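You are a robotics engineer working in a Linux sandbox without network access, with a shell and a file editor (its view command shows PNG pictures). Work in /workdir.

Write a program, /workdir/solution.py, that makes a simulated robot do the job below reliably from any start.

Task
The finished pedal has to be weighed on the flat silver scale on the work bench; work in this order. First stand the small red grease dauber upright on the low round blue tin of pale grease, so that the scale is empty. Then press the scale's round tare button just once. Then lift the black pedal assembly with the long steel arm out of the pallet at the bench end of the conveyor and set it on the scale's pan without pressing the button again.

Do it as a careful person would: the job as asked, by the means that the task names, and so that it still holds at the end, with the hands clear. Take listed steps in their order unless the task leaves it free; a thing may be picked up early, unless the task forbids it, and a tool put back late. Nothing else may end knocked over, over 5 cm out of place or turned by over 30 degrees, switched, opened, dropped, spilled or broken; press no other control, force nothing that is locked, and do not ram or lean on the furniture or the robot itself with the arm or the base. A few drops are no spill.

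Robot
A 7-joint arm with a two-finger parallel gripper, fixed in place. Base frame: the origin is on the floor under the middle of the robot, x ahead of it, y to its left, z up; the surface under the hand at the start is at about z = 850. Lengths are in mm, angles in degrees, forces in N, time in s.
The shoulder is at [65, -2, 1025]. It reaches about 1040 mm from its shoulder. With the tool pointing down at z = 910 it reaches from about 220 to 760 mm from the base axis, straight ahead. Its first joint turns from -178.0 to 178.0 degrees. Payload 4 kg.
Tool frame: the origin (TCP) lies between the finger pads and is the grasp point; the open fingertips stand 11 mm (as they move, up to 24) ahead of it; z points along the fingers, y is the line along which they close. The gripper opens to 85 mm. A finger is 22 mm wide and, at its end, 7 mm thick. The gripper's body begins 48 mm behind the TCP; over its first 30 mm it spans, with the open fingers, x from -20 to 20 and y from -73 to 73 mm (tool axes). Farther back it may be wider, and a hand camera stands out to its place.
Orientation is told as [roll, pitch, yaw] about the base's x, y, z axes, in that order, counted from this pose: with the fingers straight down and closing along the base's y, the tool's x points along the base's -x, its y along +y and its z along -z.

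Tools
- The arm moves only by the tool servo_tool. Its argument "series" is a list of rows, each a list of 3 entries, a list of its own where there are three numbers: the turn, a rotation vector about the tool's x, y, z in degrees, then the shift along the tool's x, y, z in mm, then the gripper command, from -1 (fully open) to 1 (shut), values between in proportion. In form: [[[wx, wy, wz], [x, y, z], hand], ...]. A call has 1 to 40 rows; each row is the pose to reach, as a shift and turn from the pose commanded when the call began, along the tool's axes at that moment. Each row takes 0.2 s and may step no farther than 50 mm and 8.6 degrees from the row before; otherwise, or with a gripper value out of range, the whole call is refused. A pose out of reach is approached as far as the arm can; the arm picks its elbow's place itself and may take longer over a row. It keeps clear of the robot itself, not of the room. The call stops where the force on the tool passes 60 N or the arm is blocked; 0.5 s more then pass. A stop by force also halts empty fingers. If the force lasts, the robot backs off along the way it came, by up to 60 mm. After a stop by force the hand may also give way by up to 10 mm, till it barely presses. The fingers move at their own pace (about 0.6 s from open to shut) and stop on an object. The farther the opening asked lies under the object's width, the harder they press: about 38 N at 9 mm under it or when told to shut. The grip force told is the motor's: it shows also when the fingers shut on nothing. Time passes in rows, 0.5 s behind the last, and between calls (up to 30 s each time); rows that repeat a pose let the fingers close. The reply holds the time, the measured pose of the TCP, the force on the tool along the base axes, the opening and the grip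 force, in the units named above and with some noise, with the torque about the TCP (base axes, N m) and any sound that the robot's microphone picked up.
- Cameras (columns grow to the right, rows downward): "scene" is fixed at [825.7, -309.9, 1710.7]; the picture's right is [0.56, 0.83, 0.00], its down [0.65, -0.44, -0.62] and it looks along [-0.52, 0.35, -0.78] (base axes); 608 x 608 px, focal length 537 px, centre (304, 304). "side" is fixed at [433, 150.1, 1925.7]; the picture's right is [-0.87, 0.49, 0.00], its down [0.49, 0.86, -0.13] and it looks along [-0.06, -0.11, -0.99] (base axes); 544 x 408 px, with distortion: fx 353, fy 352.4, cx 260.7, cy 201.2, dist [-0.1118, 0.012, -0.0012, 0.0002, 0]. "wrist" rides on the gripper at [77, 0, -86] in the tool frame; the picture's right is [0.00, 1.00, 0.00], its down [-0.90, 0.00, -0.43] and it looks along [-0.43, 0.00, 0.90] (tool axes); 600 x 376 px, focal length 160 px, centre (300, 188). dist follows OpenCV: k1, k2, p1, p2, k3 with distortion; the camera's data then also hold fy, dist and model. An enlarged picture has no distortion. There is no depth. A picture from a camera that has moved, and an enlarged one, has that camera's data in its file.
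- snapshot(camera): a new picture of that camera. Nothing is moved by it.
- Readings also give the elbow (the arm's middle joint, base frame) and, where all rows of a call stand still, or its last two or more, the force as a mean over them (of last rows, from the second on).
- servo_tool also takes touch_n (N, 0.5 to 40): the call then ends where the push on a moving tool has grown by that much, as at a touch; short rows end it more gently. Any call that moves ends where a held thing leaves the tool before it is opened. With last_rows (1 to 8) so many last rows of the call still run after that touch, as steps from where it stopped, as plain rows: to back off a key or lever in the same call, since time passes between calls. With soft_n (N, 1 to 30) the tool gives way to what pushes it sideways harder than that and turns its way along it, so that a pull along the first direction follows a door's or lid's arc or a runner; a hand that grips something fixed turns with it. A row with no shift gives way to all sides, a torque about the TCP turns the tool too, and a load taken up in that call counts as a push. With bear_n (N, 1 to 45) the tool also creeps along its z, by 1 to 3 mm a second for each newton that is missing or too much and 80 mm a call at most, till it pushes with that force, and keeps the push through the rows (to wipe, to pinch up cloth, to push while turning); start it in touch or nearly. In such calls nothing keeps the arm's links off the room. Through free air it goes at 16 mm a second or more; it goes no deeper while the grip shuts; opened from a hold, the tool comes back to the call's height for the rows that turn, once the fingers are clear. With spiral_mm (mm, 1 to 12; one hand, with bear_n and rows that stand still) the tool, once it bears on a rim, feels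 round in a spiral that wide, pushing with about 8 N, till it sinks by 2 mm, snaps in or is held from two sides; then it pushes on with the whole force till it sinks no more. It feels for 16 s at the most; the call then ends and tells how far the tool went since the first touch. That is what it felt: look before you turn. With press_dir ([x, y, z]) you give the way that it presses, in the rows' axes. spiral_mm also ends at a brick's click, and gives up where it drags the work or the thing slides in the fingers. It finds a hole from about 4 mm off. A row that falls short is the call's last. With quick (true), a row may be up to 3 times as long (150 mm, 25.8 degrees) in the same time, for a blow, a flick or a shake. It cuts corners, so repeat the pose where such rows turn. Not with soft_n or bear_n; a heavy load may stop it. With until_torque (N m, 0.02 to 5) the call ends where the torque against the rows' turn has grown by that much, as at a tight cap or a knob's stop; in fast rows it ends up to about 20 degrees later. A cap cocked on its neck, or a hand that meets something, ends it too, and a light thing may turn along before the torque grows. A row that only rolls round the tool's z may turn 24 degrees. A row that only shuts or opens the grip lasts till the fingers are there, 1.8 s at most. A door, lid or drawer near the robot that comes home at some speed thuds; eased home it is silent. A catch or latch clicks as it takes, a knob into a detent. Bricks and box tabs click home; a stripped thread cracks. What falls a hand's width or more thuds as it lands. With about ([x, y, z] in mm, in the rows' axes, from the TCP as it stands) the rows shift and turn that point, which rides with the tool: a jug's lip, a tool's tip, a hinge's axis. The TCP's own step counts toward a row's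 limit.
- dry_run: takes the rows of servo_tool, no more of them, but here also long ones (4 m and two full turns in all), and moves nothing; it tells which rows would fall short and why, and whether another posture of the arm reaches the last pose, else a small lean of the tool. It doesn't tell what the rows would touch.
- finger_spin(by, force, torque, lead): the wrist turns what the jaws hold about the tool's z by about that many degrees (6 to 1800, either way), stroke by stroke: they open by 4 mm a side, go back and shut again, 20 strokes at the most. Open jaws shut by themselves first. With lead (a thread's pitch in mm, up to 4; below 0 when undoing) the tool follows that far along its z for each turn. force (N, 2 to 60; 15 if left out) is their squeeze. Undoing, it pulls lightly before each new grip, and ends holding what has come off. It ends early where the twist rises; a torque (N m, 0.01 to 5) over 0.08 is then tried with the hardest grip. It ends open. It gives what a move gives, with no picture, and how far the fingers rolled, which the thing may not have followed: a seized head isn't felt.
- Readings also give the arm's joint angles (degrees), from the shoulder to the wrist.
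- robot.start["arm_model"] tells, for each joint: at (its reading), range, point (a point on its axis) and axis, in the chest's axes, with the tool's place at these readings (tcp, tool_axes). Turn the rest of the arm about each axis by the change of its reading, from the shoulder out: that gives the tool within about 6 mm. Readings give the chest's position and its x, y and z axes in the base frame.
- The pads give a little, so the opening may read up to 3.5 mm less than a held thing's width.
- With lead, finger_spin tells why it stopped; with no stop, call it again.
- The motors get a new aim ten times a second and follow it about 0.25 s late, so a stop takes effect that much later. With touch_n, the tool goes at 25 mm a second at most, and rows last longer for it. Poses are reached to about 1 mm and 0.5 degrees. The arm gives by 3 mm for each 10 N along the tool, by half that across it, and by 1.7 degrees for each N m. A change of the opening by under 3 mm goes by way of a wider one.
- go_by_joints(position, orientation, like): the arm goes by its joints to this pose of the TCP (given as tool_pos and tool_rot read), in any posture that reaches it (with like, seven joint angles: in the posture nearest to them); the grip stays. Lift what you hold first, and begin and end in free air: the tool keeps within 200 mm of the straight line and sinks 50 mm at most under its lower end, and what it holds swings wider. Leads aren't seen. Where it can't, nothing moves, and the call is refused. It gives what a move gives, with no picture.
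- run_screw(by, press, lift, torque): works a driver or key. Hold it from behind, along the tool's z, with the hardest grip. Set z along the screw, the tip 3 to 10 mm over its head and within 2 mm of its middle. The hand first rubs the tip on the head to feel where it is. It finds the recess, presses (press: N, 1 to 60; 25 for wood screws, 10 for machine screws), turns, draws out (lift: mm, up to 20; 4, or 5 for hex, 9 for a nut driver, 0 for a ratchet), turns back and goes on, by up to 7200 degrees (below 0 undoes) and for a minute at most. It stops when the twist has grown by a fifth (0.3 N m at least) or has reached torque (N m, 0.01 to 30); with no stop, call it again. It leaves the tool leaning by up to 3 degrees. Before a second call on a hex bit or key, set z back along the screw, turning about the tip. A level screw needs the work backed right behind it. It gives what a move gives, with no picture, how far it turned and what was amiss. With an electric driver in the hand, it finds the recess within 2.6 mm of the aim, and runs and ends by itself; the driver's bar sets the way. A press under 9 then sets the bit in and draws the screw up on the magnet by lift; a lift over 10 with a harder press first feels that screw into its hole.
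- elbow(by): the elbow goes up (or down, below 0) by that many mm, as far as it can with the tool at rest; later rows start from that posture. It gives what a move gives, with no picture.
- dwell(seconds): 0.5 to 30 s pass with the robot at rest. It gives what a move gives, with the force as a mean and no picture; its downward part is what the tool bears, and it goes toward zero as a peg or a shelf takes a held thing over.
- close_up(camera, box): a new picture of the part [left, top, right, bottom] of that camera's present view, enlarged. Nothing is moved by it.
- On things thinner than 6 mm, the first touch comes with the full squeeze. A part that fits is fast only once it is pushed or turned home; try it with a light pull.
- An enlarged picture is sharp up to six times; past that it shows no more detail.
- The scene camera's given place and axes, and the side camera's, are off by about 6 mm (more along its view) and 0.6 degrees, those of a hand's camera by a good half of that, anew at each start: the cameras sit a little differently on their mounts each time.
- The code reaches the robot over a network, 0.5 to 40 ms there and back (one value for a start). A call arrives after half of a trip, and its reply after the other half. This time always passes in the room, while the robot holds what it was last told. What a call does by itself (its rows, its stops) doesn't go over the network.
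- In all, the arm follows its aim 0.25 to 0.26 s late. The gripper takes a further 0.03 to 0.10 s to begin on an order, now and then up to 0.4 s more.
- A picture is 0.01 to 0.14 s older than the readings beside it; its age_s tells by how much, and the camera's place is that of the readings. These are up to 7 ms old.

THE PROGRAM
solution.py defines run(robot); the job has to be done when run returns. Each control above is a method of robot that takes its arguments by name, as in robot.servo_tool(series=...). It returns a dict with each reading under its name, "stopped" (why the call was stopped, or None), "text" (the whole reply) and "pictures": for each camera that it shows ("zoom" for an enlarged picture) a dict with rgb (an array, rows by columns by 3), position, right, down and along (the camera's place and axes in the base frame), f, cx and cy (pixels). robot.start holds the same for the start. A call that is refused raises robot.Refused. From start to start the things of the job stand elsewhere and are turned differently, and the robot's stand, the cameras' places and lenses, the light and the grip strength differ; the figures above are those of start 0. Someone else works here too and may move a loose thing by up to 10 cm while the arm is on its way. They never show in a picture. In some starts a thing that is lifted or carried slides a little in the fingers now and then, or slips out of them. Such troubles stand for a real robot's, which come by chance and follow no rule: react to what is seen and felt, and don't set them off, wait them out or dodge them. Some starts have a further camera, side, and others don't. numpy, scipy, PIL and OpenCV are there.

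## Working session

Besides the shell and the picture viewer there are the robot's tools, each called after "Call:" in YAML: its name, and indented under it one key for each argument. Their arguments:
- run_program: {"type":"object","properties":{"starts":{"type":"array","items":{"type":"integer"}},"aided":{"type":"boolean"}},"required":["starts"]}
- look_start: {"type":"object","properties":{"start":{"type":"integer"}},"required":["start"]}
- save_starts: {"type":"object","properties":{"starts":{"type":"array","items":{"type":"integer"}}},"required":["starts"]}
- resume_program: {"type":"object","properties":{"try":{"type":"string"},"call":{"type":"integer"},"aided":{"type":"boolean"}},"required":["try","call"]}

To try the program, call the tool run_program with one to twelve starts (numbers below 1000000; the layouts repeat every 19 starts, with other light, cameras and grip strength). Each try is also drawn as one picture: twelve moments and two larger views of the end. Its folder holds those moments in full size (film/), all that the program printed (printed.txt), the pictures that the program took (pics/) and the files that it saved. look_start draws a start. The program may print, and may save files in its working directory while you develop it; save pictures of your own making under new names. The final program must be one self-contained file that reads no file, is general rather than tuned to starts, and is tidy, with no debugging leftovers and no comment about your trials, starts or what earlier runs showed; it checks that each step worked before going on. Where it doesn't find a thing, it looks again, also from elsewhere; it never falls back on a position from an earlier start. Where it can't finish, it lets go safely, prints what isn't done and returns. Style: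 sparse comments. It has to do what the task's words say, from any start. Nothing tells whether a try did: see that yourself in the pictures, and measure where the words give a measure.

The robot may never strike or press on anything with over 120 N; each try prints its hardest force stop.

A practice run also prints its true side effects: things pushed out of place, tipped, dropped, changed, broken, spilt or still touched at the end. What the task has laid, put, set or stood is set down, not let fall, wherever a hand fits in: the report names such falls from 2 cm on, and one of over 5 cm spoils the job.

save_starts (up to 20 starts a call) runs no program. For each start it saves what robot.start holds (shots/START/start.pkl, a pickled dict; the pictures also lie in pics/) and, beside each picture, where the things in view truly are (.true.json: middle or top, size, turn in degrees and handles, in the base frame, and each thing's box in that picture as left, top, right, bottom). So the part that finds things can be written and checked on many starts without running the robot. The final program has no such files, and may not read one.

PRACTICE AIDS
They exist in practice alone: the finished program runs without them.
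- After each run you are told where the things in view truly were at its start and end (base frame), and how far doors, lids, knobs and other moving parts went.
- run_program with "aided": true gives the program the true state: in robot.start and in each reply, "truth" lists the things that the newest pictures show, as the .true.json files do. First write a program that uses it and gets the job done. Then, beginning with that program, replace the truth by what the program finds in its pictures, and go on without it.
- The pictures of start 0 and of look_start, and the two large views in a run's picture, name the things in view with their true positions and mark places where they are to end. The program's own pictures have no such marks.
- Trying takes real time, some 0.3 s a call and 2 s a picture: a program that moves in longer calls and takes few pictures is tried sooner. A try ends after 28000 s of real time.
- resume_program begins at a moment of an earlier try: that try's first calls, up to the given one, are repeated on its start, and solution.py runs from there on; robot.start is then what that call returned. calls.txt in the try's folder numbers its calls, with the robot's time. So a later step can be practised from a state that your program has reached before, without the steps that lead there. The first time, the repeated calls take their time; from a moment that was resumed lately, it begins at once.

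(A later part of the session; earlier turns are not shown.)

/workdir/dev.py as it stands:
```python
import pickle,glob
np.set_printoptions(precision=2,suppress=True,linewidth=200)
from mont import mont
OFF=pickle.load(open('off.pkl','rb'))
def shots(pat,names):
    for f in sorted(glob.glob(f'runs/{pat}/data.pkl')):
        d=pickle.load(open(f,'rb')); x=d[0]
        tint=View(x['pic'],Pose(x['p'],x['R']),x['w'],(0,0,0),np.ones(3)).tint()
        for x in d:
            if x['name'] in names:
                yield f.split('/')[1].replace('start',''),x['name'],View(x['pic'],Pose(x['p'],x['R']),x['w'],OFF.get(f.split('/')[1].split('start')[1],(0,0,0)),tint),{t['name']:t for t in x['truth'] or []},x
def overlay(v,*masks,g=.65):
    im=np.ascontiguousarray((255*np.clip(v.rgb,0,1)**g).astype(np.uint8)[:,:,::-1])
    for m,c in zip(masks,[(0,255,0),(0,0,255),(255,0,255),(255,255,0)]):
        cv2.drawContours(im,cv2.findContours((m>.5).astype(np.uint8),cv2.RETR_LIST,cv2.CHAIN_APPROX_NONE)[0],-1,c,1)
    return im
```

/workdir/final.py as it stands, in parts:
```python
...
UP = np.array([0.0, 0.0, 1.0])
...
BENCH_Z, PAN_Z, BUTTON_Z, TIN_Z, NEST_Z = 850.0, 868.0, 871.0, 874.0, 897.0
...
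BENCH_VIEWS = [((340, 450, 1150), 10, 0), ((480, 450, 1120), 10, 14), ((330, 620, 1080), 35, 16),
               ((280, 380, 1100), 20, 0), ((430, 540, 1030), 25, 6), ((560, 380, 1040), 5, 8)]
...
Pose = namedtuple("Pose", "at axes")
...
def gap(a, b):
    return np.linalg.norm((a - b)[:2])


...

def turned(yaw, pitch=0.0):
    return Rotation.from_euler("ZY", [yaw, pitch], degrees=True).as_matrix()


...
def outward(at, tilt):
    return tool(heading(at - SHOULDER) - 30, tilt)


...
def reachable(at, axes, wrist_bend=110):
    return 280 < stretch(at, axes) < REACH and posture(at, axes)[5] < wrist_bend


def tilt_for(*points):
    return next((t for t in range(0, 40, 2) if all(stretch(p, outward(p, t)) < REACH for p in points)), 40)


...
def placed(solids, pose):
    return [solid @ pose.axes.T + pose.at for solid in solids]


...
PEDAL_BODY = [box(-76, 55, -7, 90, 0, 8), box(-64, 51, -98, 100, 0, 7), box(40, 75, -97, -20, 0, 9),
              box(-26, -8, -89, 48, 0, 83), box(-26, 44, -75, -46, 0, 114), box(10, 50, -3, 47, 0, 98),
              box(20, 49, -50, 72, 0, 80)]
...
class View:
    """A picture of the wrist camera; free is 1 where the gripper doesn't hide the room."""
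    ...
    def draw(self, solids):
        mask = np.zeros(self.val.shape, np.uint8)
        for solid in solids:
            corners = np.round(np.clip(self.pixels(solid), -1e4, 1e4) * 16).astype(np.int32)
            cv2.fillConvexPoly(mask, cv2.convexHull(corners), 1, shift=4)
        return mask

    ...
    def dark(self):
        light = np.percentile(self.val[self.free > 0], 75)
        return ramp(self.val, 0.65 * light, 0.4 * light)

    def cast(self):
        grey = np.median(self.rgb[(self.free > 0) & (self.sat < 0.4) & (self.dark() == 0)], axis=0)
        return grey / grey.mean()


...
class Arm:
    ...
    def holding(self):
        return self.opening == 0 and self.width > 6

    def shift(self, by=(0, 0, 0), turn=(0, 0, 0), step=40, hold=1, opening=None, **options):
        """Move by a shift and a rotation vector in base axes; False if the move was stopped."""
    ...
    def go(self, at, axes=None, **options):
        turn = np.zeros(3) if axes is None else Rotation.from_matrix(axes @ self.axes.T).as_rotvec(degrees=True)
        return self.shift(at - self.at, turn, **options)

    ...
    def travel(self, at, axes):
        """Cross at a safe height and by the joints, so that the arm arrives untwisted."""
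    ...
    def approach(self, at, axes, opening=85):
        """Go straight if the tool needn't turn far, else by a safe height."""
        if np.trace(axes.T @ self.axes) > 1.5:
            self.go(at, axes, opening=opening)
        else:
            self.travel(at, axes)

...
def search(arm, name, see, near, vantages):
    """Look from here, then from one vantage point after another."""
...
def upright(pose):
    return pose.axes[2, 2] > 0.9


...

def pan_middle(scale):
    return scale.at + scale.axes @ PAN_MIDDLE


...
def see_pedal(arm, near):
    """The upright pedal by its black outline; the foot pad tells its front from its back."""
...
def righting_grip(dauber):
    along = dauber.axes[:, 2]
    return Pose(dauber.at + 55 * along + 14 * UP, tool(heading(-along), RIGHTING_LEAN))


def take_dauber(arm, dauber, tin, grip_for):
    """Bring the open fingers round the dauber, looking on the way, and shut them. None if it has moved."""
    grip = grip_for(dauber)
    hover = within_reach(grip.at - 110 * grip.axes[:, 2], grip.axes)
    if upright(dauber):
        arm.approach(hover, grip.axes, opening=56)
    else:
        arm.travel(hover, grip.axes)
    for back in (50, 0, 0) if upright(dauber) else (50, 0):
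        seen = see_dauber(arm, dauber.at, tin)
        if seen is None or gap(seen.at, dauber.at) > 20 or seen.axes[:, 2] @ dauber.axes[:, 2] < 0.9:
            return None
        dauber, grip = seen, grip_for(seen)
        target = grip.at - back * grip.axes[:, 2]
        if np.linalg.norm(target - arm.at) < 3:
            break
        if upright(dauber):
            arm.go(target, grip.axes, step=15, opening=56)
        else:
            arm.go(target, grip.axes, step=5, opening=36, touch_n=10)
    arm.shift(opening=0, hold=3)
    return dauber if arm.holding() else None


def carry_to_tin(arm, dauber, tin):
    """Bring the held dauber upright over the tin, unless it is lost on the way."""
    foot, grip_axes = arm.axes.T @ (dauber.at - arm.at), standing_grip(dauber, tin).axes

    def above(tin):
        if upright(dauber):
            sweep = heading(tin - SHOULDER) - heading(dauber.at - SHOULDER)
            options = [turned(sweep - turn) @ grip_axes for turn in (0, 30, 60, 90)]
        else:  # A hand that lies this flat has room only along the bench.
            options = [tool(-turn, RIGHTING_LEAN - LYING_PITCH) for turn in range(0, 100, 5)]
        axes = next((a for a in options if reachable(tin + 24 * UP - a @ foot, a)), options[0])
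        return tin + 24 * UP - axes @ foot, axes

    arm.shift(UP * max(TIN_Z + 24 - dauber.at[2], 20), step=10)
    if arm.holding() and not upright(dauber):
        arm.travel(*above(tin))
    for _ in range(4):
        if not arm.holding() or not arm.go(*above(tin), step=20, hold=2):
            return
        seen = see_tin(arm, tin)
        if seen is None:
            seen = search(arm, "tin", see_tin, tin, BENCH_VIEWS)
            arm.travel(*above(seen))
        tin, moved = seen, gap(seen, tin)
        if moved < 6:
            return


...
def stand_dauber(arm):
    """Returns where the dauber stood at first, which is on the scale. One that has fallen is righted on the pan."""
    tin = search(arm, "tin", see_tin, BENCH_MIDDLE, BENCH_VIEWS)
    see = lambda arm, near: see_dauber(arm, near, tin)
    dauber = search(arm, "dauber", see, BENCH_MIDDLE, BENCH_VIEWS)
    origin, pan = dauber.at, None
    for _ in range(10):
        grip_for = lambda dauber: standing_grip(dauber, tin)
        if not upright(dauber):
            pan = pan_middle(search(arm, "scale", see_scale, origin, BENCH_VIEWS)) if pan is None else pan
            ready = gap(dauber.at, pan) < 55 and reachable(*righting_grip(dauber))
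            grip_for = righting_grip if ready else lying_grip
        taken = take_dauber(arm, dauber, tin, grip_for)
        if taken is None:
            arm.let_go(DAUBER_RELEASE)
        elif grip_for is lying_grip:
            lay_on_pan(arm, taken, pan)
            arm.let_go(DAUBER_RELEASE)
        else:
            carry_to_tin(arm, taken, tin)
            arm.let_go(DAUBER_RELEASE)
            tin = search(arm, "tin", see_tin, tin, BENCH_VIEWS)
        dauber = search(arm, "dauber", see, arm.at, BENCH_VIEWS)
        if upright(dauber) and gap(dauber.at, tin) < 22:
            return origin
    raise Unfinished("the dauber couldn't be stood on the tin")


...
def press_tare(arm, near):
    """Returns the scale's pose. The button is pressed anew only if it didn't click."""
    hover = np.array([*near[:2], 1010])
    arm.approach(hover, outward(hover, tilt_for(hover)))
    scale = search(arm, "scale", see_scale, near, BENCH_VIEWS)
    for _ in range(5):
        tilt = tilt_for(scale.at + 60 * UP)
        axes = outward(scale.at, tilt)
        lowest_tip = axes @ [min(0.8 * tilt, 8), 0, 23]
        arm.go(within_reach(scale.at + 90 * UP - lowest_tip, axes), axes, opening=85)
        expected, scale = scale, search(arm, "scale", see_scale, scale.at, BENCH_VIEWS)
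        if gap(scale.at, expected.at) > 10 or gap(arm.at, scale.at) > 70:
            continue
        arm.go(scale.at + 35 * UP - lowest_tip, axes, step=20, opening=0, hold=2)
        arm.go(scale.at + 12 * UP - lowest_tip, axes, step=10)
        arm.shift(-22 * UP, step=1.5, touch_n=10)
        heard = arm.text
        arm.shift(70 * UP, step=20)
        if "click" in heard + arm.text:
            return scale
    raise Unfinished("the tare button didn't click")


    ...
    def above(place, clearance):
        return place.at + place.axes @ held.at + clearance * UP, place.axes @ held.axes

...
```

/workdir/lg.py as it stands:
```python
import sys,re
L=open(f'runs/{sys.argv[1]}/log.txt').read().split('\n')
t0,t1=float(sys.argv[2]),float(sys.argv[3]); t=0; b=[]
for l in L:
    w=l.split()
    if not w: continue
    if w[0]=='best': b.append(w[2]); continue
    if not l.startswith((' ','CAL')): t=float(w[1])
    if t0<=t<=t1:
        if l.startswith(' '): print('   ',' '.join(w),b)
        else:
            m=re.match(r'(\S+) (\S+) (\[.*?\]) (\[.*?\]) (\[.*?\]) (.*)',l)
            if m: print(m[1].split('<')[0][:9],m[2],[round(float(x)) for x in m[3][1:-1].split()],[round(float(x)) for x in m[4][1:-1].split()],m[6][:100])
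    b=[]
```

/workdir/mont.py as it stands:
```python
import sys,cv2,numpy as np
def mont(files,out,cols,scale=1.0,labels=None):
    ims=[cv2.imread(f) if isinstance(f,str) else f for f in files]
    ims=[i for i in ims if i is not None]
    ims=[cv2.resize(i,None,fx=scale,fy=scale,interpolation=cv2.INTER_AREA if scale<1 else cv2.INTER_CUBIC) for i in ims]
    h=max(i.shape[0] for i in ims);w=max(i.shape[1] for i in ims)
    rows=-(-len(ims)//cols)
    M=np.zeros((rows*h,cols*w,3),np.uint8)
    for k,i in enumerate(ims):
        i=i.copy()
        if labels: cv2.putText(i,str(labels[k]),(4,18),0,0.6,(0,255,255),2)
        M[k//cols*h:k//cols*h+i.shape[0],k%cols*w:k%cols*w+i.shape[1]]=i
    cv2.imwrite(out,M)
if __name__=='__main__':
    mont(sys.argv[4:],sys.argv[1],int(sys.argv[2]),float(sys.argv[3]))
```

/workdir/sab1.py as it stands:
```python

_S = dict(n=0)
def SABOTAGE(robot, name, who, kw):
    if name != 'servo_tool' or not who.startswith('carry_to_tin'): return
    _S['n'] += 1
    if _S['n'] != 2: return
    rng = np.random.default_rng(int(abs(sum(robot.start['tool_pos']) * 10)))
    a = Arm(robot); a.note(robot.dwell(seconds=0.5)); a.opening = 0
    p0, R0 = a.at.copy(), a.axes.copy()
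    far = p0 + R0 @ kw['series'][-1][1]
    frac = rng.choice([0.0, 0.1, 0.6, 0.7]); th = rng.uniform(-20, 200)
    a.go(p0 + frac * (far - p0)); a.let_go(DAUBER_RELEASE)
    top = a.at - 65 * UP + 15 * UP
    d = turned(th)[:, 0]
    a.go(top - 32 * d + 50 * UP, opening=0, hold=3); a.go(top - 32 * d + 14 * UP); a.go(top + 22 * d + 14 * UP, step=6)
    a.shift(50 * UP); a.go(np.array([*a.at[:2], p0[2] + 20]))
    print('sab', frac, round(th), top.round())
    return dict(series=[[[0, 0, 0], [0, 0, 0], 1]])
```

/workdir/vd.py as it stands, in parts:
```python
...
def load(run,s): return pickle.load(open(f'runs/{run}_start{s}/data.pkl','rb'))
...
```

Call:
run_program:
  starts: [0,1,12,15,36]
  aided: true

```text
start 0: the program ran to its end; ended at 223 s after 157 calls; force stops 0; side effects: none; picture: runs/024_start0/film.png
truly, at the start (base frame, mm): grease dauber middle [490.0, 379.0, 903.0], turned -51.0 degrees; grease tin middle [291.0, 404.0, 862.0], turned 108.0 degrees; parts scale tare button middle [395.0, 433.0, 869.0], slid to -0.0 (shut 0.0, open 2.0); pedal assembly middle [575.0, -198.0, 955.0], turned 180.0 degrees; parts scale pan top [450.0, 329.0, 868.0], turned 180.0 degrees; parts bin middle [80.0, 440.0, 885.0], turned 180.0 degrees; cap screw middle [115.0, 441.0, 859.0], turned -12.0 degrees; cap screw middle [69.0, 421.0, 859.0], turned 98.0 degrees; cap screw middle [82.0, 464.0, 859.0], turned 112.0 degrees; cap screw middle [93.0, 479.0, 859.0], turned -70.0 degrees; cap screw middle [98.0, 503.0, 859.0], turned -82.0 degrees; line direction switch middle [-75.0, 450.0, 947.0], turned to -40.0 degrees (shut -40.0, open 40.0); cap screw middle [46.0, 483.0, 859.0], turned 4.0 degrees; parts scale middle [450.0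, 347.0, 859.0], turned 180.0 degrees; pivot bush middle [116.0, 628.0, 864.0], turned 139.0 degrees; ram switch middle [-170.0, 450.0, 947.0], turned to -40.0 degrees (shut -40.0, open 40.0)
truly, at the end (base frame, mm): grease dauber middle [289.0, 406.0, 909.0], turned -55.0 degrees; grease tin middle [290.0, 404.0, 862.0], turned 109.0 degrees; parts scale tare button middle [395.0, 433.0, 869.0], slid to -0.0 (shut 0.0, open 2.0); pedal assembly middle [453.0, 311.0, 926.0], turned -179.0 degrees; parts scale pan top [450.0, 329.0, 868.0], turned 180.0 degrees; pedal arm middle [398.0, 442.0, 963.0], turned to -0.0 degrees (shut 0.0, open 13.0); parts scale middle [450.0, 347.0, 859.0], turned 180.0 degrees; black block middle [507.0, -3.0, 918.0], turned 180.0 degrees; parts bin middle [80.0, 440.0, 885.0], turned 180.0 degrees; cap screw middle [93.0, 479.0, 859.0], turned -70.0 degrees; cap screw middle [98.0, 503.0, 859.0], turned -82.0 degrees
truly, parts that move: parts scale tare button slides from 0 (shut) to 2 (open) mm: -0 at the start, -0 to 1.5 on the way, -0 at the end; line direction switch turns from -40 (shut) to 40 (open) degrees: -40 at the start, -40 to -40 on the way, -40 at the end; ram switch turns from -40 (shut) to 40 (open) degrees: -40 at the start, -40 to -40 on the way, -40 at the end; pedal arm turns from 0 (shut) to 13 (open) degrees: -0 at the start, -0 to -0 on the way, -0 at the end
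sab 0.6 184 [372. 393. 939.]

start 1: the program ran to its end; ended at 244 s after 175 calls; force stops 0; side effects: none; picture: runs/024_start1/film.png
truly, at the start (base frame, mm): grease dauber middle [439.0, 442.0, 903.0], turned 171.0 degrees; grease tin middle [183.0, 316.0, 862.0], turned 9.0 degrees; parts scale tare button middle [345.0, 546.0, 869.0], slid to -0.0 (shut 0.0, open 2.0); pedal assembly middle [525.0, -198.0, 955.0], turned 180.0 degrees; parts scale pan top [400.0, 442.0, 868.0], turned 180.0 degrees; pedal arm middle [472.0, -66.0, 992.0], turned to -0.0 degrees (shut 0.0, open 13.0); black block middle [457.0, -3.0, 918.0], turned 180.0 degrees; fixture pallet middle [535.0, -100.0, 921.0], turned 180.0 degrees
truly, at the end (base frame, mm): grease dauber middle [177.0, 314.0, 909.0], turned -136.0 degrees; grease tin middle [183.0, 316.0, 862.0], turned 9.0 degrees; parts scale tare button middle [345.0, 546.0, 869.0], slid to -0.0 (shut 0.0, open 2.0); pedal assembly middle [399.0, 421.0, 926.0], turned -179.0 degrees; parts scale pan top [400.0, 442.0, 868.0], turned 180.0 degrees; pedal arm middle [344.0, 552.0, 963.0], turned to -0.0 degrees (shut 0.0, open 13.0); parts scale middle [400.0, 460.0, 859.0], turned 180.0 degrees; cap screw middle [65.0, 441.0, 859.0], turned -12.0 degrees; cap screw middle [48.0, 503.0, 859.0], turned -82.0 degrees; cap screw middle [43.0, 479.0, 859.0], turned -70.0 degrees; parts bin middle [30.0, 440.0, 885.0], turned 180.0 degrees; pivot bush middle [66.0, 628.0, 864.0], turned 139.0 degrees; cap screw middle [32.0, 464.0, 859.0], turned 112.0 degrees
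truly, parts that move: parts scale tare button slides from 0 (shut) to 2 (open) mm: -0 at the start, -0 to 1.5 on the way, -0 at the end; pedal arm turns from 0 (shut) to 13 (open) degrees: -0 at the start, -0 to -0 on the way, -0 at the end; line direction switch turns from -40 (shut) to 40 (open) degrees: -40 at the start, -40 to -40 on the way, -40 at the end; far belt button slides from 0 (shut) to 4 (open) mm: -0 at the start, -0 to -0 on the way, -0 at the end
sab 0.0 84 [442. 494. 938.]

start 12: the program ran to its end; ended at 260 s after 182 calls; force stops 0; side effects: none; picture: runs/024_start12/film.png
truly, at the start (base frame, mm): grease dauber middle [627.0, 471.0, 903.0], turned 44.0 degrees; grease tin middle [187.0, 327.0, 862.0], turned -16.0 degrees; parts scale tare button middle [552.0, 516.0, 869.0], slid to -0.0 (shut 0.0, open 2.0); pedal assembly middle [625.0, -148.0, 955.0], turned 180.0 degrees; parts scale pan top [607.0, 412.0, 868.0], turned 180.0 degrees; pedal arm middle [572.0, -16.0, 992.0], turned to -0.0 degrees (shut 0.0, open 13.0); black block middle [557.0, 47.0, 918.0], turned 180.0 degrees; fixture pallet middle [635.0, -50.0, 921.0], turned 180.0 degrees
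truly, at the end (base frame, mm): grease dauber middle [181.0, 328.0, 909.0], turned 134.0 degrees; grease tin middle [187.0, 327.0, 862.0], turned -16.0 degrees; parts scale tare button middle [552.0, 516.0, 869.0], slid to -0.0 (shut 0.0, open 2.0); pedal assembly middle [590.0, 389.0, 926.0], turned -179.0 degrees; parts scale pan top [607.0, 412.0, 868.0], turned 180.0 degrees; pedal arm middle [536.0, 521.0, 963.0], turned to -0.0 degrees (shut 0.0, open 13.0); parts scale middle [607.0, 430.0, 859.0], turned 180.0 degrees; black block middle [557.0, 47.0, 918.0], turned 180.0 degrees
truly, parts that move: parts scale tare button slides from 0 (shut) to 2 (open) mm: -0 at the start, -0 to 1.4 on the way, -0 at the end; pedal arm turns from 0 (shut) to 13 (open) degrees: -0 at the start, -0 to -0 on the way, -0 at the end; line direction switch turns from -40 (shut) to 40 (open) degrees: -40 at the start, -40 to -40 on the way, -40 at the end; far belt button slides from 0 (shut) to 4 (open) mm: -0 at the start, -0 to -0 on the way, -0 at the end; ram switch turns from -40 (shut) to 40 (open) degrees: -40 at the start, -40 to -40 on the way, -40 at the end
sab 0.0 105 [628. 472. 938.]

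start 15: the program ran to its end; ended at 209 s after 149 calls; force stops 0; side effects: none; picture: runs/024_start15/film.png
truly, at the start (base frame, mm): grease dauber middle [496.0, 574.0, 903.0], turned 34.0 degrees; grease tin middle [292.0, 715.0, 862.0], turned 17.0 degrees; parts scale tare button middle [445.0, 619.0, 869.0], slid to -0.0 (shut 0.0, open 2.0); pedal assembly middle [625.0, -148.0, 955.0], turned 180.0 degrees; parts scale pan top [500.0, 515.0, 868.0], turned 180.0 degrees; parts bin middle [130.0, 490.0, 885.0], turned 180.0 degrees; black block middle [557.0, 47.0, 918.0], turned 180.0 degrees; pedal arm middle [572.0, -16.0, 992.0], turned to -0.0 degrees (shut 0.0, open 13.0); cap screw middle [165.0, 491.0, 859.0], turned -12.0 degrees; cap screw middle [119.0, 471.0, 859.0], turned 98.0 degrees
truly, at the end (base frame, mm): grease dauber middle [292.0, 719.0, 909.0], turned 65.0 degrees; grease tin middle [292.0, 715.0, 862.0], turned 17.0 degrees; parts scale tare button middle [445.0, 619.0, 869.0], slid to -0.0 (shut 0.0, open 2.0); pedal assembly middle [497.0, 492.0, 926.0], turned -179.0 degrees; parts scale pan top [500.0, 515.0, 868.0], turned 180.0 degrees; pedal arm middle [443.0, 624.0, 963.0], turned to -0.0 degrees (shut 0.0, open 13.0); parts scale middle [500.0, 533.0, 859.0], turned 180.0 degrees; pivot bush middle [166.0, 678.0, 864.0], turned 139.0 degrees; parts bin middle [130.0, 490.0, 885.0], turned 180.0 degrees
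truly, parts that move: parts scale tare button slides from 0 (shut) to 2 (open) mm: -0 at the start, -0 to 1.3 on the way, -0 at the end; pedal arm turns from 0 (shut) to 13 (open) degrees: -0 at the start, -0 to -0 on the way, -0 at the end; line direction switch turns from -40 (shut) to 40 (open) degrees: -40 at the start, -40 to -40 on the way, -40 at the end; far belt button slides from 0 (shut) to 4 (open) mm: -0 at the start, -0 to -0 on the way, -0 at the end; line start button slides from 0 (shut) to 4 (open) mm: -0 at the start, -0 to -0 on the way, -0 at the end
sab 0.0 112 [495. 572. 939.]

start 36: the program ran to its end; ended at 160 s after 133 calls; force stops 0; side effects: none; picture: runs/024_start36/film.png
truly, at the start (base frame, mm): grease dauber middle [650.0, 289.0, 903.0], turned 27.0 degrees; grease tin middle [232.0, 290.0, 862.0], turned -8.0 degrees; parts scale tare button middle [552.0, 466.0, 869.0], slid to -0.0 (shut 0.0, open 2.0); pedal assembly middle [575.0, -198.0, 955.0], turned 180.0 degrees; parts scale pan top [607.0, 362.0, 868.0], turned 180.0 degrees; pedal arm middle [522.0, -66.0, 992.0], turned to -0.0 degrees (shut 0.0, open 13.0); black block middle [507.0, -3.0, 918.0], turned 180.0 degrees; fixture pallet middle [585.0, -100.0, 921.0], turned 180.0 degrees; parts scale middle [607.0, 380.0, 859.0], turned 180.0 degrees
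truly, at the end (base frame, mm): grease dauber middle [232.0, 293.0, 909.0], turned 47.0 degrees; grease tin middle [232.0, 290.0, 862.0], turned -8.0 degrees; parts scale tare button middle [552.0, 466.0, 869.0], slid to -0.0 (shut 0.0, open 2.0); pedal assembly middle [605.0, 343.0, 926.0], turned 179.0 degrees; parts scale pan top [607.0, 362.0, 868.0], turned 180.0 degrees; pedal arm middle [553.0, 475.0, 963.0], turned to -0.0 degrees (shut 0.0, open 13.0); parts scale middle [607.0, 380.0, 859.0], turned 180.0 degrees; black block middle [507.0, -3.0, 918.0], turned 180.0 degrees
truly, parts that move: parts scale tare button slides from 0 (shut) to 2 (open) mm: -0 at the start, -0 to 2 on the way, -0 at the end; pedal arm turns from 0 (shut) to 13 (open) degrees: -0 at the start, -0 to -0 on the way, -0 at the end; line direction switch turns from -40 (shut) to 40 (open) degrees: -40 at the start, -40 to -40 on the way, -40 at the end; far belt button slides from 0 (shut) to 4 (open) mm: -0 at the start, -0 to -0 on the way, -0 at the end
sab 0.6 -13 [389. 315. 920.]
```

```bash
cd /workdir && python3 lg.py 024_start12 36 175 | cut -c1-150; echo; for n in 0 1 15 36; do echo == $n; python3 lg.py 024_start$n 30 190 | grep -E "J\[|see_dauber" | cut -c1-130; done
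```

```text
rise 36.0 [558, 432, 1140] [0, 0, 1] 85.0  
travel 37.7 [340, 450, 1151] [0, 1, 0] 85.0  J[57, 32, -2, 43, 1, 104, 132]
    see_tin 16 [187.2 327.5 874. ] ERR [0.2 0.5] 0.2s ['1.0', '0.96']
rise 39.3 [340, 450, 1150] [0, 0, 0] 84.6  
travel 42.6 [186, 328, 1140] [0, 0, 1] 85.5  J[79, -8, -2, 100, 15, 71, 135]
travel 44.3 [187, 329, 953] [-1, 1, 1] 85.5  
let_go 45.5 [187, 329, 953] [0, 0, 0] 85.5  
let_go 47.2 [187, 327, 1017] [0, 0, 0] 85.5  
    see_tin 18 [188. 328.5 874. ] ERR [1. 1.5] 0.2s ['1.0', '1.0']
    see_dauber 20 [692.1 565.8 869.1] yaw -18.6 up -0.12 ERR [65.1 8.8] 1.1s ['0.31', '0.74']
    see_scale 24 None [552.0, 516.0, 869.0] 1.8s ['0.22', '0.04', '0.13']
rise 52.5 [187, 327, 1140] [0, 0, 0] 84.7  
travel 55.8 [340, 450, 1149] [1, -1, 0] 84.7  J[58, 32, 0, 43, 0, 104, 132]
    see_scale 28 None [552.0, 516.0, 869.0] 2.2s ['0.07', '0.15', '0.0']
rise 59.5 [340, 450, 1150] [0, 0, 0] 85.0  
travel 60.9 [477, 446, 1140] [0, 0, 0] 85.0  J[52, 36, 2, 40, 8, 94, 140]
travel 61.9 [479, 450, 1120] [0, 1, 0] 85.0  
    see_scale 32 None [552.0, 516.0, 869.0] 2.4s ['0.2', '0.4', '-0.0']
rise 65.7 [480, 450, 1139] [0, 0, 0] 85.0  
travel 67.3 [309, 574, 1140] [0, 0, 0] 85.2  J[70, 36, -2, 40, 11, 90, 144]
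travel 68.4 [332, 620, 1078] [1, 1, -1] 85.0  
    see_scale 35 [549.3 516.2 871. ] yaw 1.0 up 1.00 ERR [-2.7 0.2] 1.6s ['0.17', '0.56']
rise 71.7 [310, 575, 1140] [0, 0, 0] 85.0  
travel 83.7 [559, 538, 1140] [-2, 0, 0] 85.0  J[57, 42, 2, 39, 23, 72, -79]
travel 85.4 [577, 560, 970] [0, 0, 0] 85.2  
    see_dauber 37 [629.2 530. 869.1] yaw -87.2 up -0.12 ERR [ 2.2 -27. ] 1.6s ['0.65', '0.79']
let_go 88.2 [577, 560, 970] [0, 0, 0] 85.2  
let_go 89.9 [580, 560, 1032] [0, 0, 0] 84.8  
    see_dauber 39 [628.5 529.8 869.1] yaw -87.5 up -0.12 ERR [ 1.5 -27.2] 1.6s ['0.7', '0.8']
rise 93.3 [560, 538, 1142] [0, 0, 1] 85.3  
travel 100.1 [532, 518, 1140] [-1, 0, 0] 84.7  J[55, 40, -2, 40, 21, 78, 41]
travel 101.8 [565, 554, 973] [0, 0, -1] 84.7  
    see_dauber 41 [638.3 519.8 869.1] yaw -80.1 up -0.12 ERR [ 11.3 -37.2] 1.5s ['0.49', '0.92']
take_daub 106.8 [601, 554, 924] [-1, 0, 0] 36.5  
    see_dauber 43 [637.2 519.3 869.1] yaw -81.5 up -0.12 ERR [ 10.2 -37.7] 1.7s ['0.53', '0.9']
take_daub 111.5 [623, 559, 881] [-1, 0, 3] 36.5  
take_daub 113.0 [623, 558, 879] [0, 0, 1] 21.3   REL [ 3.  -2.4 -5. ] 115
lay_on_pa 114.6 [623, 558, 909] [0, 0, 0] 21.3   REL [ 2.7 -1.5 -4.3] 115
rise 117.1 [552, 487, 1138] [0, 0, 0] 21.3   REL [ 3.5 -1.8 -6.1] 111
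travel 123.7 [556, 366, 1140] [1, 0, 0] 21.3  J[21, 40, -5, 39, -24, 95, 163] REL [ 2.8  4.6 -8.7] 106
travel 125.6 [590, 393, 921] [-1, 0, 0] 21.3   REL [ 2.6  5.3 -8.8] 104
let_go 128.8 [591, 394, 896] [0, 1, 0] 21.3 ['stopped in row 13: the force on the tool changed'] J[16, 53, -19, 60, -14, 62, 171] REL [ 2.8
let_go 129.9 [591, 394, 896] [0, 1, 0] 21.3 ['stopped in row 3: the force on the tool changed '] J[15, 53, -21, 61, -11, 62, 169] REL [ 3.1
let_go 131.4 [591, 393, 897] [-1, 0, 2] 56.2  
let_go 133.2 [591, 393, 961] [-1, 0, 0] 55.2  
    see_dauber 44 None [594.0, 401.0, 883.0] 0.0s []
rise 135.4 [550, 363, 1140] [0, 0, 1] 85.2  
travel 137.9 [340, 450, 1150] [0, 1, 0] 85.2  J[57, 32, -2, 43, 1, 104, 132]
    see_dauber 46 [630.4 403.8 887.1] yaw 4.9 up -0.12 ERR [36.4 2.8] 1.8s ['0.76', '0.94']
rise 141.2 [340, 450, 1150] [0, 0, 0] 85.2  
travel 143.9 [513, 394, 1140] [0, 1, 1] 85.2  J[54, 22, 0, 73, 29, 64, 123]
travel 145.4 [513, 392, 985] [0, -1, 0] 85.2  
    see_dauber 48 [630.3 403.8 887.1] yaw 4.8 up -0.12 ERR [36.3 2.8] 1.7s ['0.77', '0.97']
take_daub 150.6 [548, 398, 935] [0, 0, 0] 36.5  
    see_dauber 50 [632.5 404.1 887.1] yaw 4.3 up -0.12 ERR [38.5 3.1] 1.6s ['0.66', '0.92']
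take_daub 155.2 [577, 400, 895] [0, 0, 0] 36.5  
take_daub 156.7 [577, 400, 895] [0, 0, 0] 21.1   REL [ 16.9   1.4 -11.8] 97
carry_to_ 158.0 [577, 400, 915] [-1, 1, 0] 21.1   REL [ 17.    1.2 -11.6] 97
rise 160.4 [578, 398, 1142] [0, 0, 0] 21.1   REL [ 16.3   1.1 -11.6] 97
travel 165.3 [202, 328, 1140] [-1, 0, -1] 21.1  J[29, 34, -16, 74, -36, 118, 130] REL [-15.4  -0.3 -15.2] 4
travel 167.0 [201, 328, 952] [0, 0, -1] 21.1   REL [-15.4  -0.4 -14.6] 4
carry_to_ 168.2 [203, 328, 952] [0, 0, 0] 21.1   REL [-16.1  -0.1 -15.3] 4
    see_tin 51 None [187.0, 327.0, 862.0] 0.2s ['0.0']
    see_tin 52 None [187.0, 327.0, 862.0] 0.1s ['0.0']
rise 170.6 [204, 328, 1139] [0, 0, 0] 21.1   REL [-16.1  -0.1 -15.2] 4
travel 173.2 [340, 450, 1150] [0, -1, -1] 21.1  J[57, 33, -2, 43, 1, 105, 132] REL [  5.9   1.1 -21. ] 58
    see_tin 54 [186.2 327.5 874. ] ERR [-0.8 0.5] 0.2s ['1.0', '0.97']
rise 174.8 [340, 450, 1150] [0, 0, 0] 21.1   REL [  6.    1.1 -20.8] 57

== 0
    see_dauber 18 [285.7 384.9 887.1] yaw 179.8 up -0.12 ERR [-48.3 -0.1] 1.4s ['0.79', '0.91']
travel 48.7 [328, 384, 1140] [0, 0, 0] 85.0  J[56, 22, 1, 62, -1, 96, -55]
    see_dauber 22 [286.2 385.7 887.1] yaw -179.7 up -0.12 ERR [-47.8 0.7] 1.0s ['0.84', '0.97']
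    see_dauber 24 [285.8 384.9 887.1] yaw -178.9 up -0.12 ERR [-48.2 -0.1] 1.6s ['0.83', '0.92']
travel 75.2 [436, 316, 1140] [0, 0, 0] 21.3  J[39, 25, -2, 56, 1, 98, 150] REL [ -6.7  -0.8 -13.5] 60
let_go 78.8 [436, 316, 914] [1, 0, 1] 21.3 ['stopped in row 6: the force on the tool changed '] J[38, 32, -3, 89, 2, 60, 149] REL 
let_go 79.8 [436, 316, 914] [1, 0, 1] 21.3 ['stopped in row 2: the force on the tool changed '] J[38, 32, -3, 89, 2, 60, 149] REL 
    see_dauber 26 [405.8 308.2 887.1] yaw -167.8 up -0.12 ERR [-35.2 -7.8] 1.5s ['0.81', '0.93']
travel 89.0 [439, 303, 1139] [1, 0, 0] 85.0 ['out of reach, approached as far as the arm can: '] J[49, 37, 14, 40, 2, 117, 98]
travel 89.8 [440, 302, 1135] [0, 0, -1] 85.0 ['out of reach, approached as far as the arm can: '] J[48, 37, 11, 40, 3, 117, 94]
    see_dauber 28 [405.7 308.6 887.1] yaw -167.8 up -0.12 ERR [-35.3 -7.4] 1.4s ['0.63', '1.0']
take_daub 92.4 [441, 302, 1124] [0, 0, 0] 36.6 ['out of reach, approached as far as the arm can: '] J[48, 38, 12, 40, 3, 117, 88]
    see_dauber 30 [405.3 308.5 887.1] yaw -167.7 up -0.12 ERR [-35.7 -7.5] 1.5s ['0.61', '1.0']
take_daub 95.6 [443, 305, 1102] [-1, 0, 1] 36.6 ['out of reach, approached as far as the arm can: '] J[46, 41, 8, 40, 4, 118, 75]
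let_go 99.6 [442, 305, 1106] [0, 0, 0] 56.4 ['out of reach, approached as far as the arm can: '] J[47, 41, 11, 40, 3, 118, 76]
    see_dauber 32 [405.5 308.9 887.1] yaw -167.9 up -0.12 ERR [-35.5 -7.1] 1.5s ['0.59', '0.96']
travel 103.6 [395, 265, 1141] [0, 0, 0] 85.0 ['out of reach, approached as far as the arm can: '] J[50, 31, 16, 51, 2, 117, 71]
travel 104.3 [398, 267, 1135] [0, 0, -1] 85.0 ['out of reach, approached as far as the arm can: '] J[49, 32, 13, 50, 2, 117, 66]
    see_dauber 34 [405.6 309.3 887.1] yaw -168.1 up -0.12 ERR [-35.4 -6.7] 1.6s ['0.69', '1.0']
take_daub 107.3 [404, 270, 1121] [1, 0, 0] 36.7 ['out of reach, approached as far as the arm can: '] J[46, 34, 9, 50, 3, 117, 58]
    see_dauber 36 [405.6 309.6 887.1] yaw -167.9 up -0.12 ERR [-35.4 -6.4] 1.5s ['0.68', '1.0']
rise 124.6 [459, 319, 964] [1, 1, 0] 21.1 ['out of reach, approached as far as the arm can: '] J[26, 60, -23, 35, 3, 118, -30] REL
travel 133.6 [305, 402, 1140] [1, 0, 0] 21.1  J[22, 52, -40, 46, -27, 117, 106] REL [-16.1   3.2 -17.7] 5
travel 141.2 [340, 450, 1150] [0, 1, -1] 21.1  J[57, 33, -2, 42, 1, 105, 132] REL [  7.8   0.9 -21.9] 57
travel 145.1 [304, 402, 1140] [0, 0, 0] 21.1  J[22, 52, -37, 46, -29, 118, 107] REL [-15.1   2.5 -17. ] 5
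let_go 149.7 [306, 402, 928] [0, 1, 0] 21.1 ['stopped in row 12: the force on the tool changed'] J[20, 64, -33, 63, -19, 97, 127] 
let_go 150.6 [306, 403, 928] [0, 0, 1] 21.1 ['stopped in row 2: the force on the tool changed '] J[20, 64, -33, 63, -19, 97, 127] 
travel 158.4 [339, 451, 1150] [0, 0, 0] 85.3  J[58, 33, -1, 43, 1, 105, 131]
    see_dauber 46 [289. 404.3 874. ] yaw 0.0 up 1.00 ERR [-0. -1.7] 0.7s ['0.9', '0.9']
press_tar 170.1 [393, 431, 893] [0, 0, 2] 0.0 ['heard: click', 'stopped in row 14: the force on the tool changed'] J[49, 40, -5, 7
travel 177.8 [540, -100, 1170] [0, 0, 0] 85.4  J[-25, 33, 3, 44, -26, 113, 109]
== 1
travel 42.0 [340, 450, 1150] [-1, 0, 0] 84.8  J[57, 32, -2, 43, 1, 104, 132]
travel 46.2 [182, 314, 1140] [-1, 0, 0] 84.8  J[63, 3, -6, 86, 0, 91, 150]
    see_dauber 24 None [433.0, 565.0, 880.0] 0.0s []
travel 55.6 [340, 450, 1150] [-1, 0, -1] 84.8  J[58, 33, 1, 42, -1, 105, 133]
    see_dauber 26 [445.1 536.4 869.1] yaw -80.4 up -0.12 ERR [ 12.1 -28.6] 1.7s ['0.47', '0.93']
travel 64.6 [368, 477, 1140] [0, 1, -2] 84.8  J[58, 36, 1, 39, 2, 102, 43]
    see_dauber 30 [437.7 530.6 887.1] yaw -81.5 up -0.12 ERR [ 4.7 -34.4] 1.5s ['0.75', '0.94']
    see_dauber 32 [438. 530.5 887.1] yaw -82.0 up -0.12 ERR [ 5. -34.5] 1.7s ['0.76', '0.98']
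travel 87.1 [387, 426, 1140] [0, 0, 0] 21.4  J[49, 33, -2, 45, -4, 102, 152] REL [  6.    3.1 -14.9] 97
let_go 91.5 [388, 426, 898] [-1, -1, 0] 21.4 ['stopped in row 10: the force on the tool changed'] J[49, 38, -2, 81, -4, 60, 154] R
let_go 92.6 [388, 426, 898] [0, 0, 0] 21.4 ['stopped in row 3: the force on the tool changed '] J[49, 38, -2, 81, -3, 60, 154] REL
    see_dauber 34 [428.7 436. 887.1] yaw 19.8 up -0.12 ERR [32.7 11. ] 1.8s ['0.81', '0.95']
travel 102.7 [318, 396, 1141] [0, 0, -1] 85.3  J[72, 5, -3, 94, 32, 63, 115]
    see_dauber 36 [429.1 436. 887.1] yaw 19.7 up -0.12 ERR [33.1 11. ] 1.6s ['0.78', '0.98']
    see_dauber 38 [429.3 436.2 887.1] yaw 19.3 up -0.12 ERR [33.3 11.2] 1.6s ['0.67', '0.97']
travel 123.8 [197, 316, 1140] [0, 1, 0] 21.2  J[29, 33, -15, 76, -35, 118, 132] REL [-16.    0.2 -19.2] 6
travel 131.7 [340, 450, 1149] [0, 0, 0] 21.2  J[57, 32, -3, 43, 2, 104, 131] REL [ 10.1   1.5 -23.2] 57
travel 135.9 [195, 314, 1140] [0, 0, -1] 21.2  J[29, 32, -14, 77, -36, 118, 133] REL [-16.1  -0.1 -19.7] 6
let_go 140.4 [196, 314, 930] [-1, 0, 1] 21.2 ['stopped in row 11: the force on the tool changed'] J[29, 48, -13, 92, -28, 92, 149]
let_go 141.3 [196, 314, 930] [1, 0, 1] 21.2 ['stopped in row 2: the force on the tool changed '] J[29, 48, -13, 92, -27, 92, 149] 
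travel 149.2 [340, 451, 1150] [0, 0, 0] 85.1  J[57, 33, -2, 42, 2, 105, 131]
    see_dauber 48 [175.5 313.1 874. ] yaw 0.0 up 1.00 ERR [-1.5 -0.9] 0.1s ['0.94']
press_tar 160.5 [344, 545, 892] [0, 0, 2] 0.1 ['heard: click', 'stopped in row 15: the force on the tool changed'] J[60, 49, -6, 6
travel 168.7 [540, -100, 1170] [0, 0, 0] 85.1  J[-25, 32, 2, 45, -26, 113, 109]
== 15
travel 34.2 [340, 450, 1150] [-1, 0, 0] 84.9  J[57, 32, -3, 43, 2, 105, 131]
travel 37.8 [270, 652, 1140] [0, 0, 0] 84.9  J[78, 39, -3, 38, 18, 82, 143]
    see_dauber 20 [511. 629.2 869.1] yaw -56.4 up -0.12 ERR [ 32. -26.8] 1.6s ['0.36', '0.92']
travel 53.0 [408, 587, 1140] [0, -2, 0] 84.9  J[66, 39, 0, 39, 16, 82, 60]
    see_dauber 24 [499.1 623.8 869.1] yaw -66.9 up -0.12 ERR [ 20.1 -32.2] 1.6s ['0.48', '0.91']
    see_dauber 26 [497.7 622.2 869.1] yaw -68.3 up -0.12 ERR [ 18.7 -33.8] 1.7s ['0.49', '0.89']
take_daub 63.6 [470, 654, 898] [0, 0, 2] 35.9 ['stopped in row 10: the force on the tool changed'] J[64, 58, 1, 44, 16, 58, 46]
travel 75.0 [462, 453, 1140] [0, 0, 1] 21.9  J[35, 38, -3, 40, -22, 96, 162] REL [ -1.3  10.3 -21.8] 115
let_go 80.3 [495, 488, 908] [0, 0, 1] 21.8 ['stopped in row 15: the force on the tool changed'] J[32, 50, -11, 60, -17, 65, 171] R
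let_go 81.5 [495, 489, 907] [0, 0, 0] 21.8 ['stopped in row 3: the force on the tool changed '] J[32, 50, -12, 60, -16, 65, 171] R
    see_dauber 27 None [494.0, 498.0, 883.0] 0.0s []
travel 89.0 [340, 450, 1150] [0, 1, 0] 85.3  J[57, 32, -4, 43, 2, 104, 131]
    see_dauber 29 [527.8 510.8 887.1] yaw 18.8 up -0.12 ERR [33.8 12.8] 1.4s ['0.84', '0.95']
travel 94.6 [417, 473, 1140] [0, 0, 0] 85.3  J[66, 20, 0, 75, 28, 63, 125]
    see_dauber 31 [527.2 510.4 887.1] yaw 19.3 up -0.12 ERR [33.2 12.4] 1.7s ['0.77', '0.98']
    see_dauber 33 [527.8 510.2 887.1] yaw 19.1 up -0.12 ERR [33.8 12.2] 1.7s ['0.67', '0.97']
travel 112.5 [399, 568, 1143] [-1, 1, -1] 21.6 ['out of reach, approached as far as the arm can: '] J[53, 55, -14, 2, 1, 113, 113]
let_go 130.7 [302, 709, 926] [0, 0, 1] 21.6 ['stopped in row 12: the force on the tool changed'] J[41, 69, -28, 46, -40, 67, 101] 
let_go 131.8 [302, 709, 926] [0, 0, 1] 21.6 ['stopped in row 3: the force on the tool changed '] J[41, 69, -28, 46, -40, 67, 101] 
    see_dauber 41 [291.6 718.3 874. ] yaw 0.0 up 1.00 ERR [-0.4 -0.7] 0.1s ['0.92']
travel 141.1 [454, 520, 1140] [1, 0, -1] 85.1  J[57, 38, -2, 38, 13, 87, 145]
press_tar 152.2 [445, 621, 895] [0, 1, 2] 0.1 ['heard: click', 'stopped in row 16: the force on the tool changed'] J[60, 58, -4, 4
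travel 160.5 [540, -100, 1170] [1, -1, 0] 85.0  J[-25, 33, 1, 44, -25, 113, 109]
== 36
travel 54.2 [340, 450, 1150] [0, 0, -1] 85.2  J[57, 33, -2, 42, 1, 105, 131]
travel 58.7 [234, 290, 1140] [0, 0, 0] 85.2  J[57, -2, -6, 91, 4, 84, 146]
    see_dauber 27 None [435.0, 310.0, 885.0] 0.0s []
travel 68.5 [340, 450, 1150] [0, 1, 0] 85.2  J[58, 32, -1, 43, 0, 104, 132]
    see_dauber 29 [436.7 309.7 850. ] yaw 0.0 up 1.00 ERR [ 1.7 -0.3] 0.2s ['0.99']
    see_dauber 31 [435.5 309.9 850. ] yaw 0.0 up 1.00 ERR [ 0.5 -0.1] 0.2s ['1.03']
    see_dauber 33 [435.2 309.9 850. ] yaw 0.0 up 1.00 ERR [ 0.2 -0.1] 0.2s ['1.02']
    see_dauber 35 [435.3 310. 850. ] yaw 0.0 up 1.00 ERR [0.3 0. ] 0.2s ['0.98']
let_go 84.4 [232, 293, 930] [0, 0, 1] 21.7 ['stopped in row 11: the force on the tool changed'] J[51, 13, -10, 116, 3, 51, 147] RE
let_go 85.3 [232, 293, 930] [1, 0, 0] 21.7 ['stopped in row 2: the force on the tool changed '] J[51, 13, -10, 116, 3, 51, 147] RE
    see_dauber 41 [232.1 292.9 874. ] yaw 0.0 up 1.00 ERR [ 0.1 -0.1] 0.2s ['0.92']
press_tar 102.1 [554, 466, 893] [1, -1, 8] 0.0 ['heard: click'] J[44, 56, 1, 44, 1, 76, 149]
travel 109.8 [540, -100, 1170] [0, 0, 0] 85.2  J[-25, 32, 2, 45, -26, 113, 109]
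let_go 151.6 [598, 391, 961] [-1, 1, -10] 12.1 ['stopped in row 21: the force on the tool changed'] J[24, 45, -4, 61, -22, 65, 70]
let_go 152.9 [598, 391, 961] [0, 0, -11] 12.1 ['stopped in row 4: the force on the tool changed '] J[24, 45, -4, 61, -22, 65, 70] 
```

View /workdir/runs/024_start12/film.png

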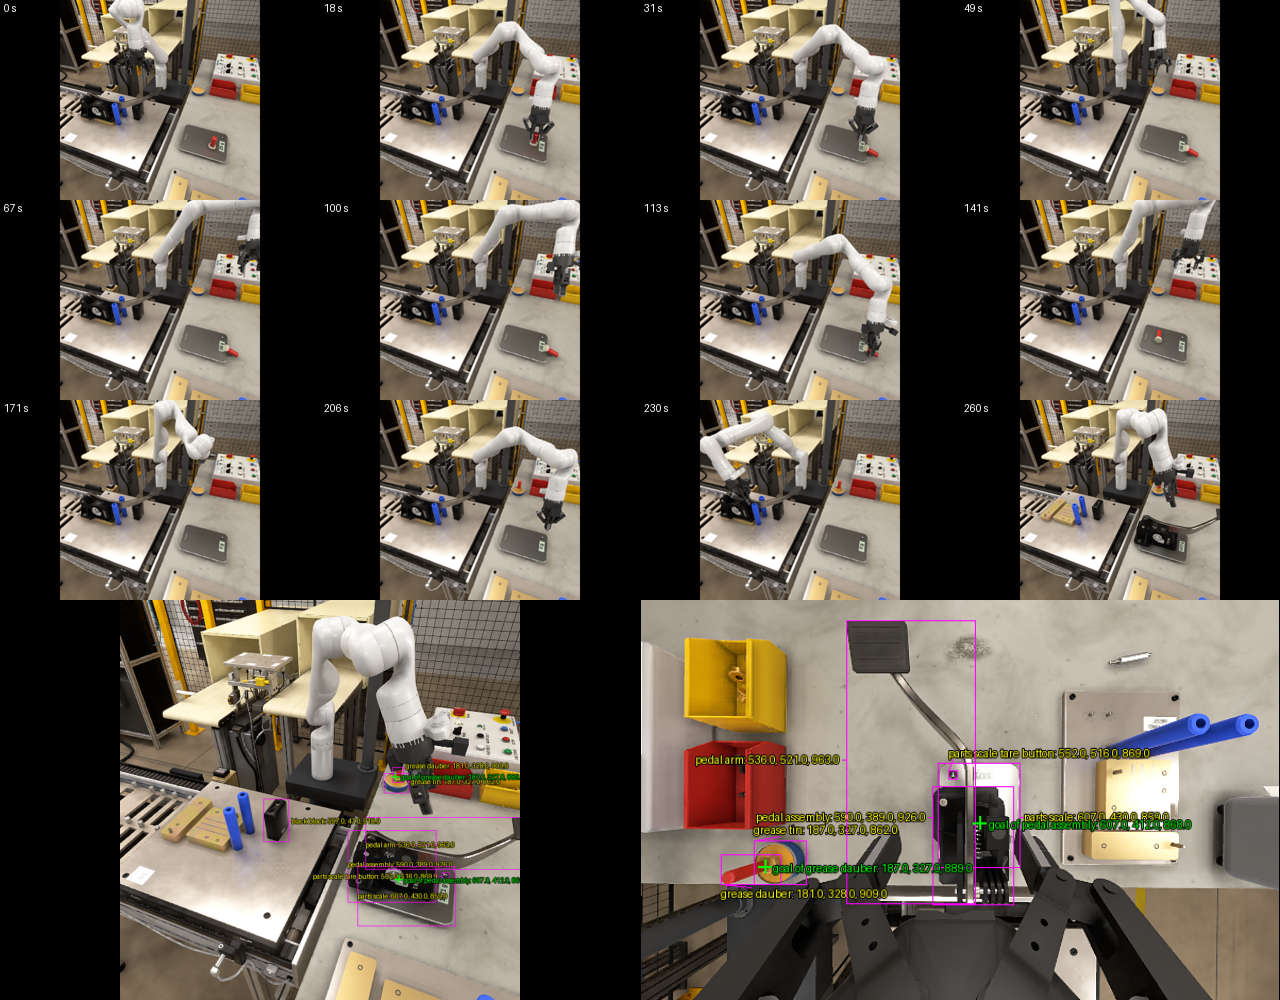

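```bash
cd /workdir && python3 - <<'E'
s=open('final.py').read()
def rep(a,b):
    global s
    assert s.count(a)==1,(s.count(a),a)
    s=s.replace(a,b)
rep('''    arm.shift(UP * max(TIN_Z + 24 - dauber.at[2], 20), step=10)
    if arm.holding() and not upright(dauber):
        arm.travel(*above(tin))
    for _ in range(4):
        if not arm.holding() or not arm.go(*above(tin), step=20, hold=2):
            return
''','''    arm.shift(UP * max(above(tin)[0][2] - arm.at[2], 20), step=10)
    for _ in range(4):
        if not arm.holding() or not arm.go(*above(tin), step=20, hold=2) or not upright(dauber):
            return
''')
rep('''        if seen is None or gap(seen.at, dauber.at) > 20 or seen.axes[:, 2] @ dauber.axes[:, 2] < 0.9:
            return None
''','''        if seen is None or upright(seen) != upright(dauber):
            return None
        if gap(seen.at, dauber.at) > 20 or angle_between(grip_for(seen).axes, grip.axes) > 25:
            return None
''')
rep("if np.trace(axes.T @ self.axes) > 1.5:","if angle_between(axes, self.axes) < 75:")
rep('''def turned(''','''def angle_between(axes, other):
    return np.degrees(Rotation.from_matrix(axes.T @ other).magnitude())


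def turned(''')
rep('''pan_middle(search(arm, "scale", see_scale, origin, BENCH_VIEWS)) if''','''pan_middle(find_scale(arm, origin)) if''')
rep("reachable(*righting_grip(dauber))","reachable(*righting_grip(dauber), wrist_bend=70)")
rep('''    hover = np.array([*near[:2], 1010])
    arm.approach(hover, outward(hover, tilt_for(hover)))
    scale = search(arm, "scale", see_scale, near, BENCH_VIEWS)
''','''    scale = find_scale(arm, near)
''')
rep('''def pan_middle(scale):''','''def find_scale(arm, near):
    hover = np.array([*near[:2], 1010])
    arm.approach(hover, outward(hover, tilt_for(hover)))
    return search(arm, "scale", see_scale, near, BENCH_VIEWS)


def pan_middle(scale):''')
open('final.py','w').write(s)
E
sed -i "s/frac = rng.choice(\[0.0, 0.1, 0.6, 0.7\]); th = rng.uniform(-20, 200)/frac = rng.choice([0.2, 0.35, 0.6, 0.7]); th = rng.uniform(-60, 240)/" sab1.py
cat final.py harness.py sab1.py > solution.py
cat > t.py <<'E'
exec(open('final.py').read()); exec(open('dev.py').read())
ims=[];lab=[]
for f in sorted(glob.glob('runs/02[124]*/data.pkl')):
    d=pickle.load(open(f,'rb')); x=d[0]; off=x.get('offset',np.zeros(3))
    tint=View(x['pic'],Pose(x['p'],x['R']),x['w'],off,np.ones(3)).cast()
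    x=[x for x in d if x['name'].startswith('see_pedal')]
    if not x: continue
    x=x[-1]; T={t['name']:t for t in x['truth']}['pedal assembly']; c=np.array(T['centre'])
    v=View(x['pic'],Pose(x['p'],x['R']),x['w'],off,tint)
    class A: look=lambda s:v
    p=see_pedal(A(),x['p'])
    print(f[5:16],None if p is None else (p.at-c+[0,0,58]).round(1), x['p'])
    if p is not None and np.linalg.norm((p.at-c)[:2])>8:
        ims.append(overlay(v,v.draw(placed(PEDAL_BODY,p)),v.dark())[:,130:470]); lab.append(f[5:16])
mont(ims,'v/a.png',4,1.3,lab)
E
python3 t.py
```

```text
021_start19 [ 1.6 -5.1  0. ] [ 440.4  357.9 1109.7]
022_start14 [ 1.7 -1.8  0. ] [ 371.3  627.6 1110.1]
022_start21 [2.3 0.7 0. ] [ 389.2  567.5 1110.8]
022_start25 [  1.5 -15.    0. ] [ 562.9  438.8 1111.9]
022_start31 [  2.1 -20.1   0. ] [ 569.   426.6 1110.6]
022_start33 [-1.3 -1.8  0. ] [ 371.   631.5 1109.8]
022_start34 [ 1.1 -1.8  0. ] [ 480.5  538.8 1110.3]
022_start35 [ 0.2 -2.9  0. ] [ 443.4  547.1 1110.6]
024_start0/ [-0.1 -1.2  0. ] [ 443.8  361.5 1110. ]
024_start1/ [ 1.5 -3.9  0. ] [ 391.   474.6 1110.4]
024_start12 [-0.1 -5.2  0. ] [ 565.1  429.1 1110.5]
024_start15 [ 1.3 -2.   0. ] [ 483.8  538.2 1110.1]
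024_start36 [  1.3 -14.9   0. ] [ 590.3  385.9 1109.1]
```

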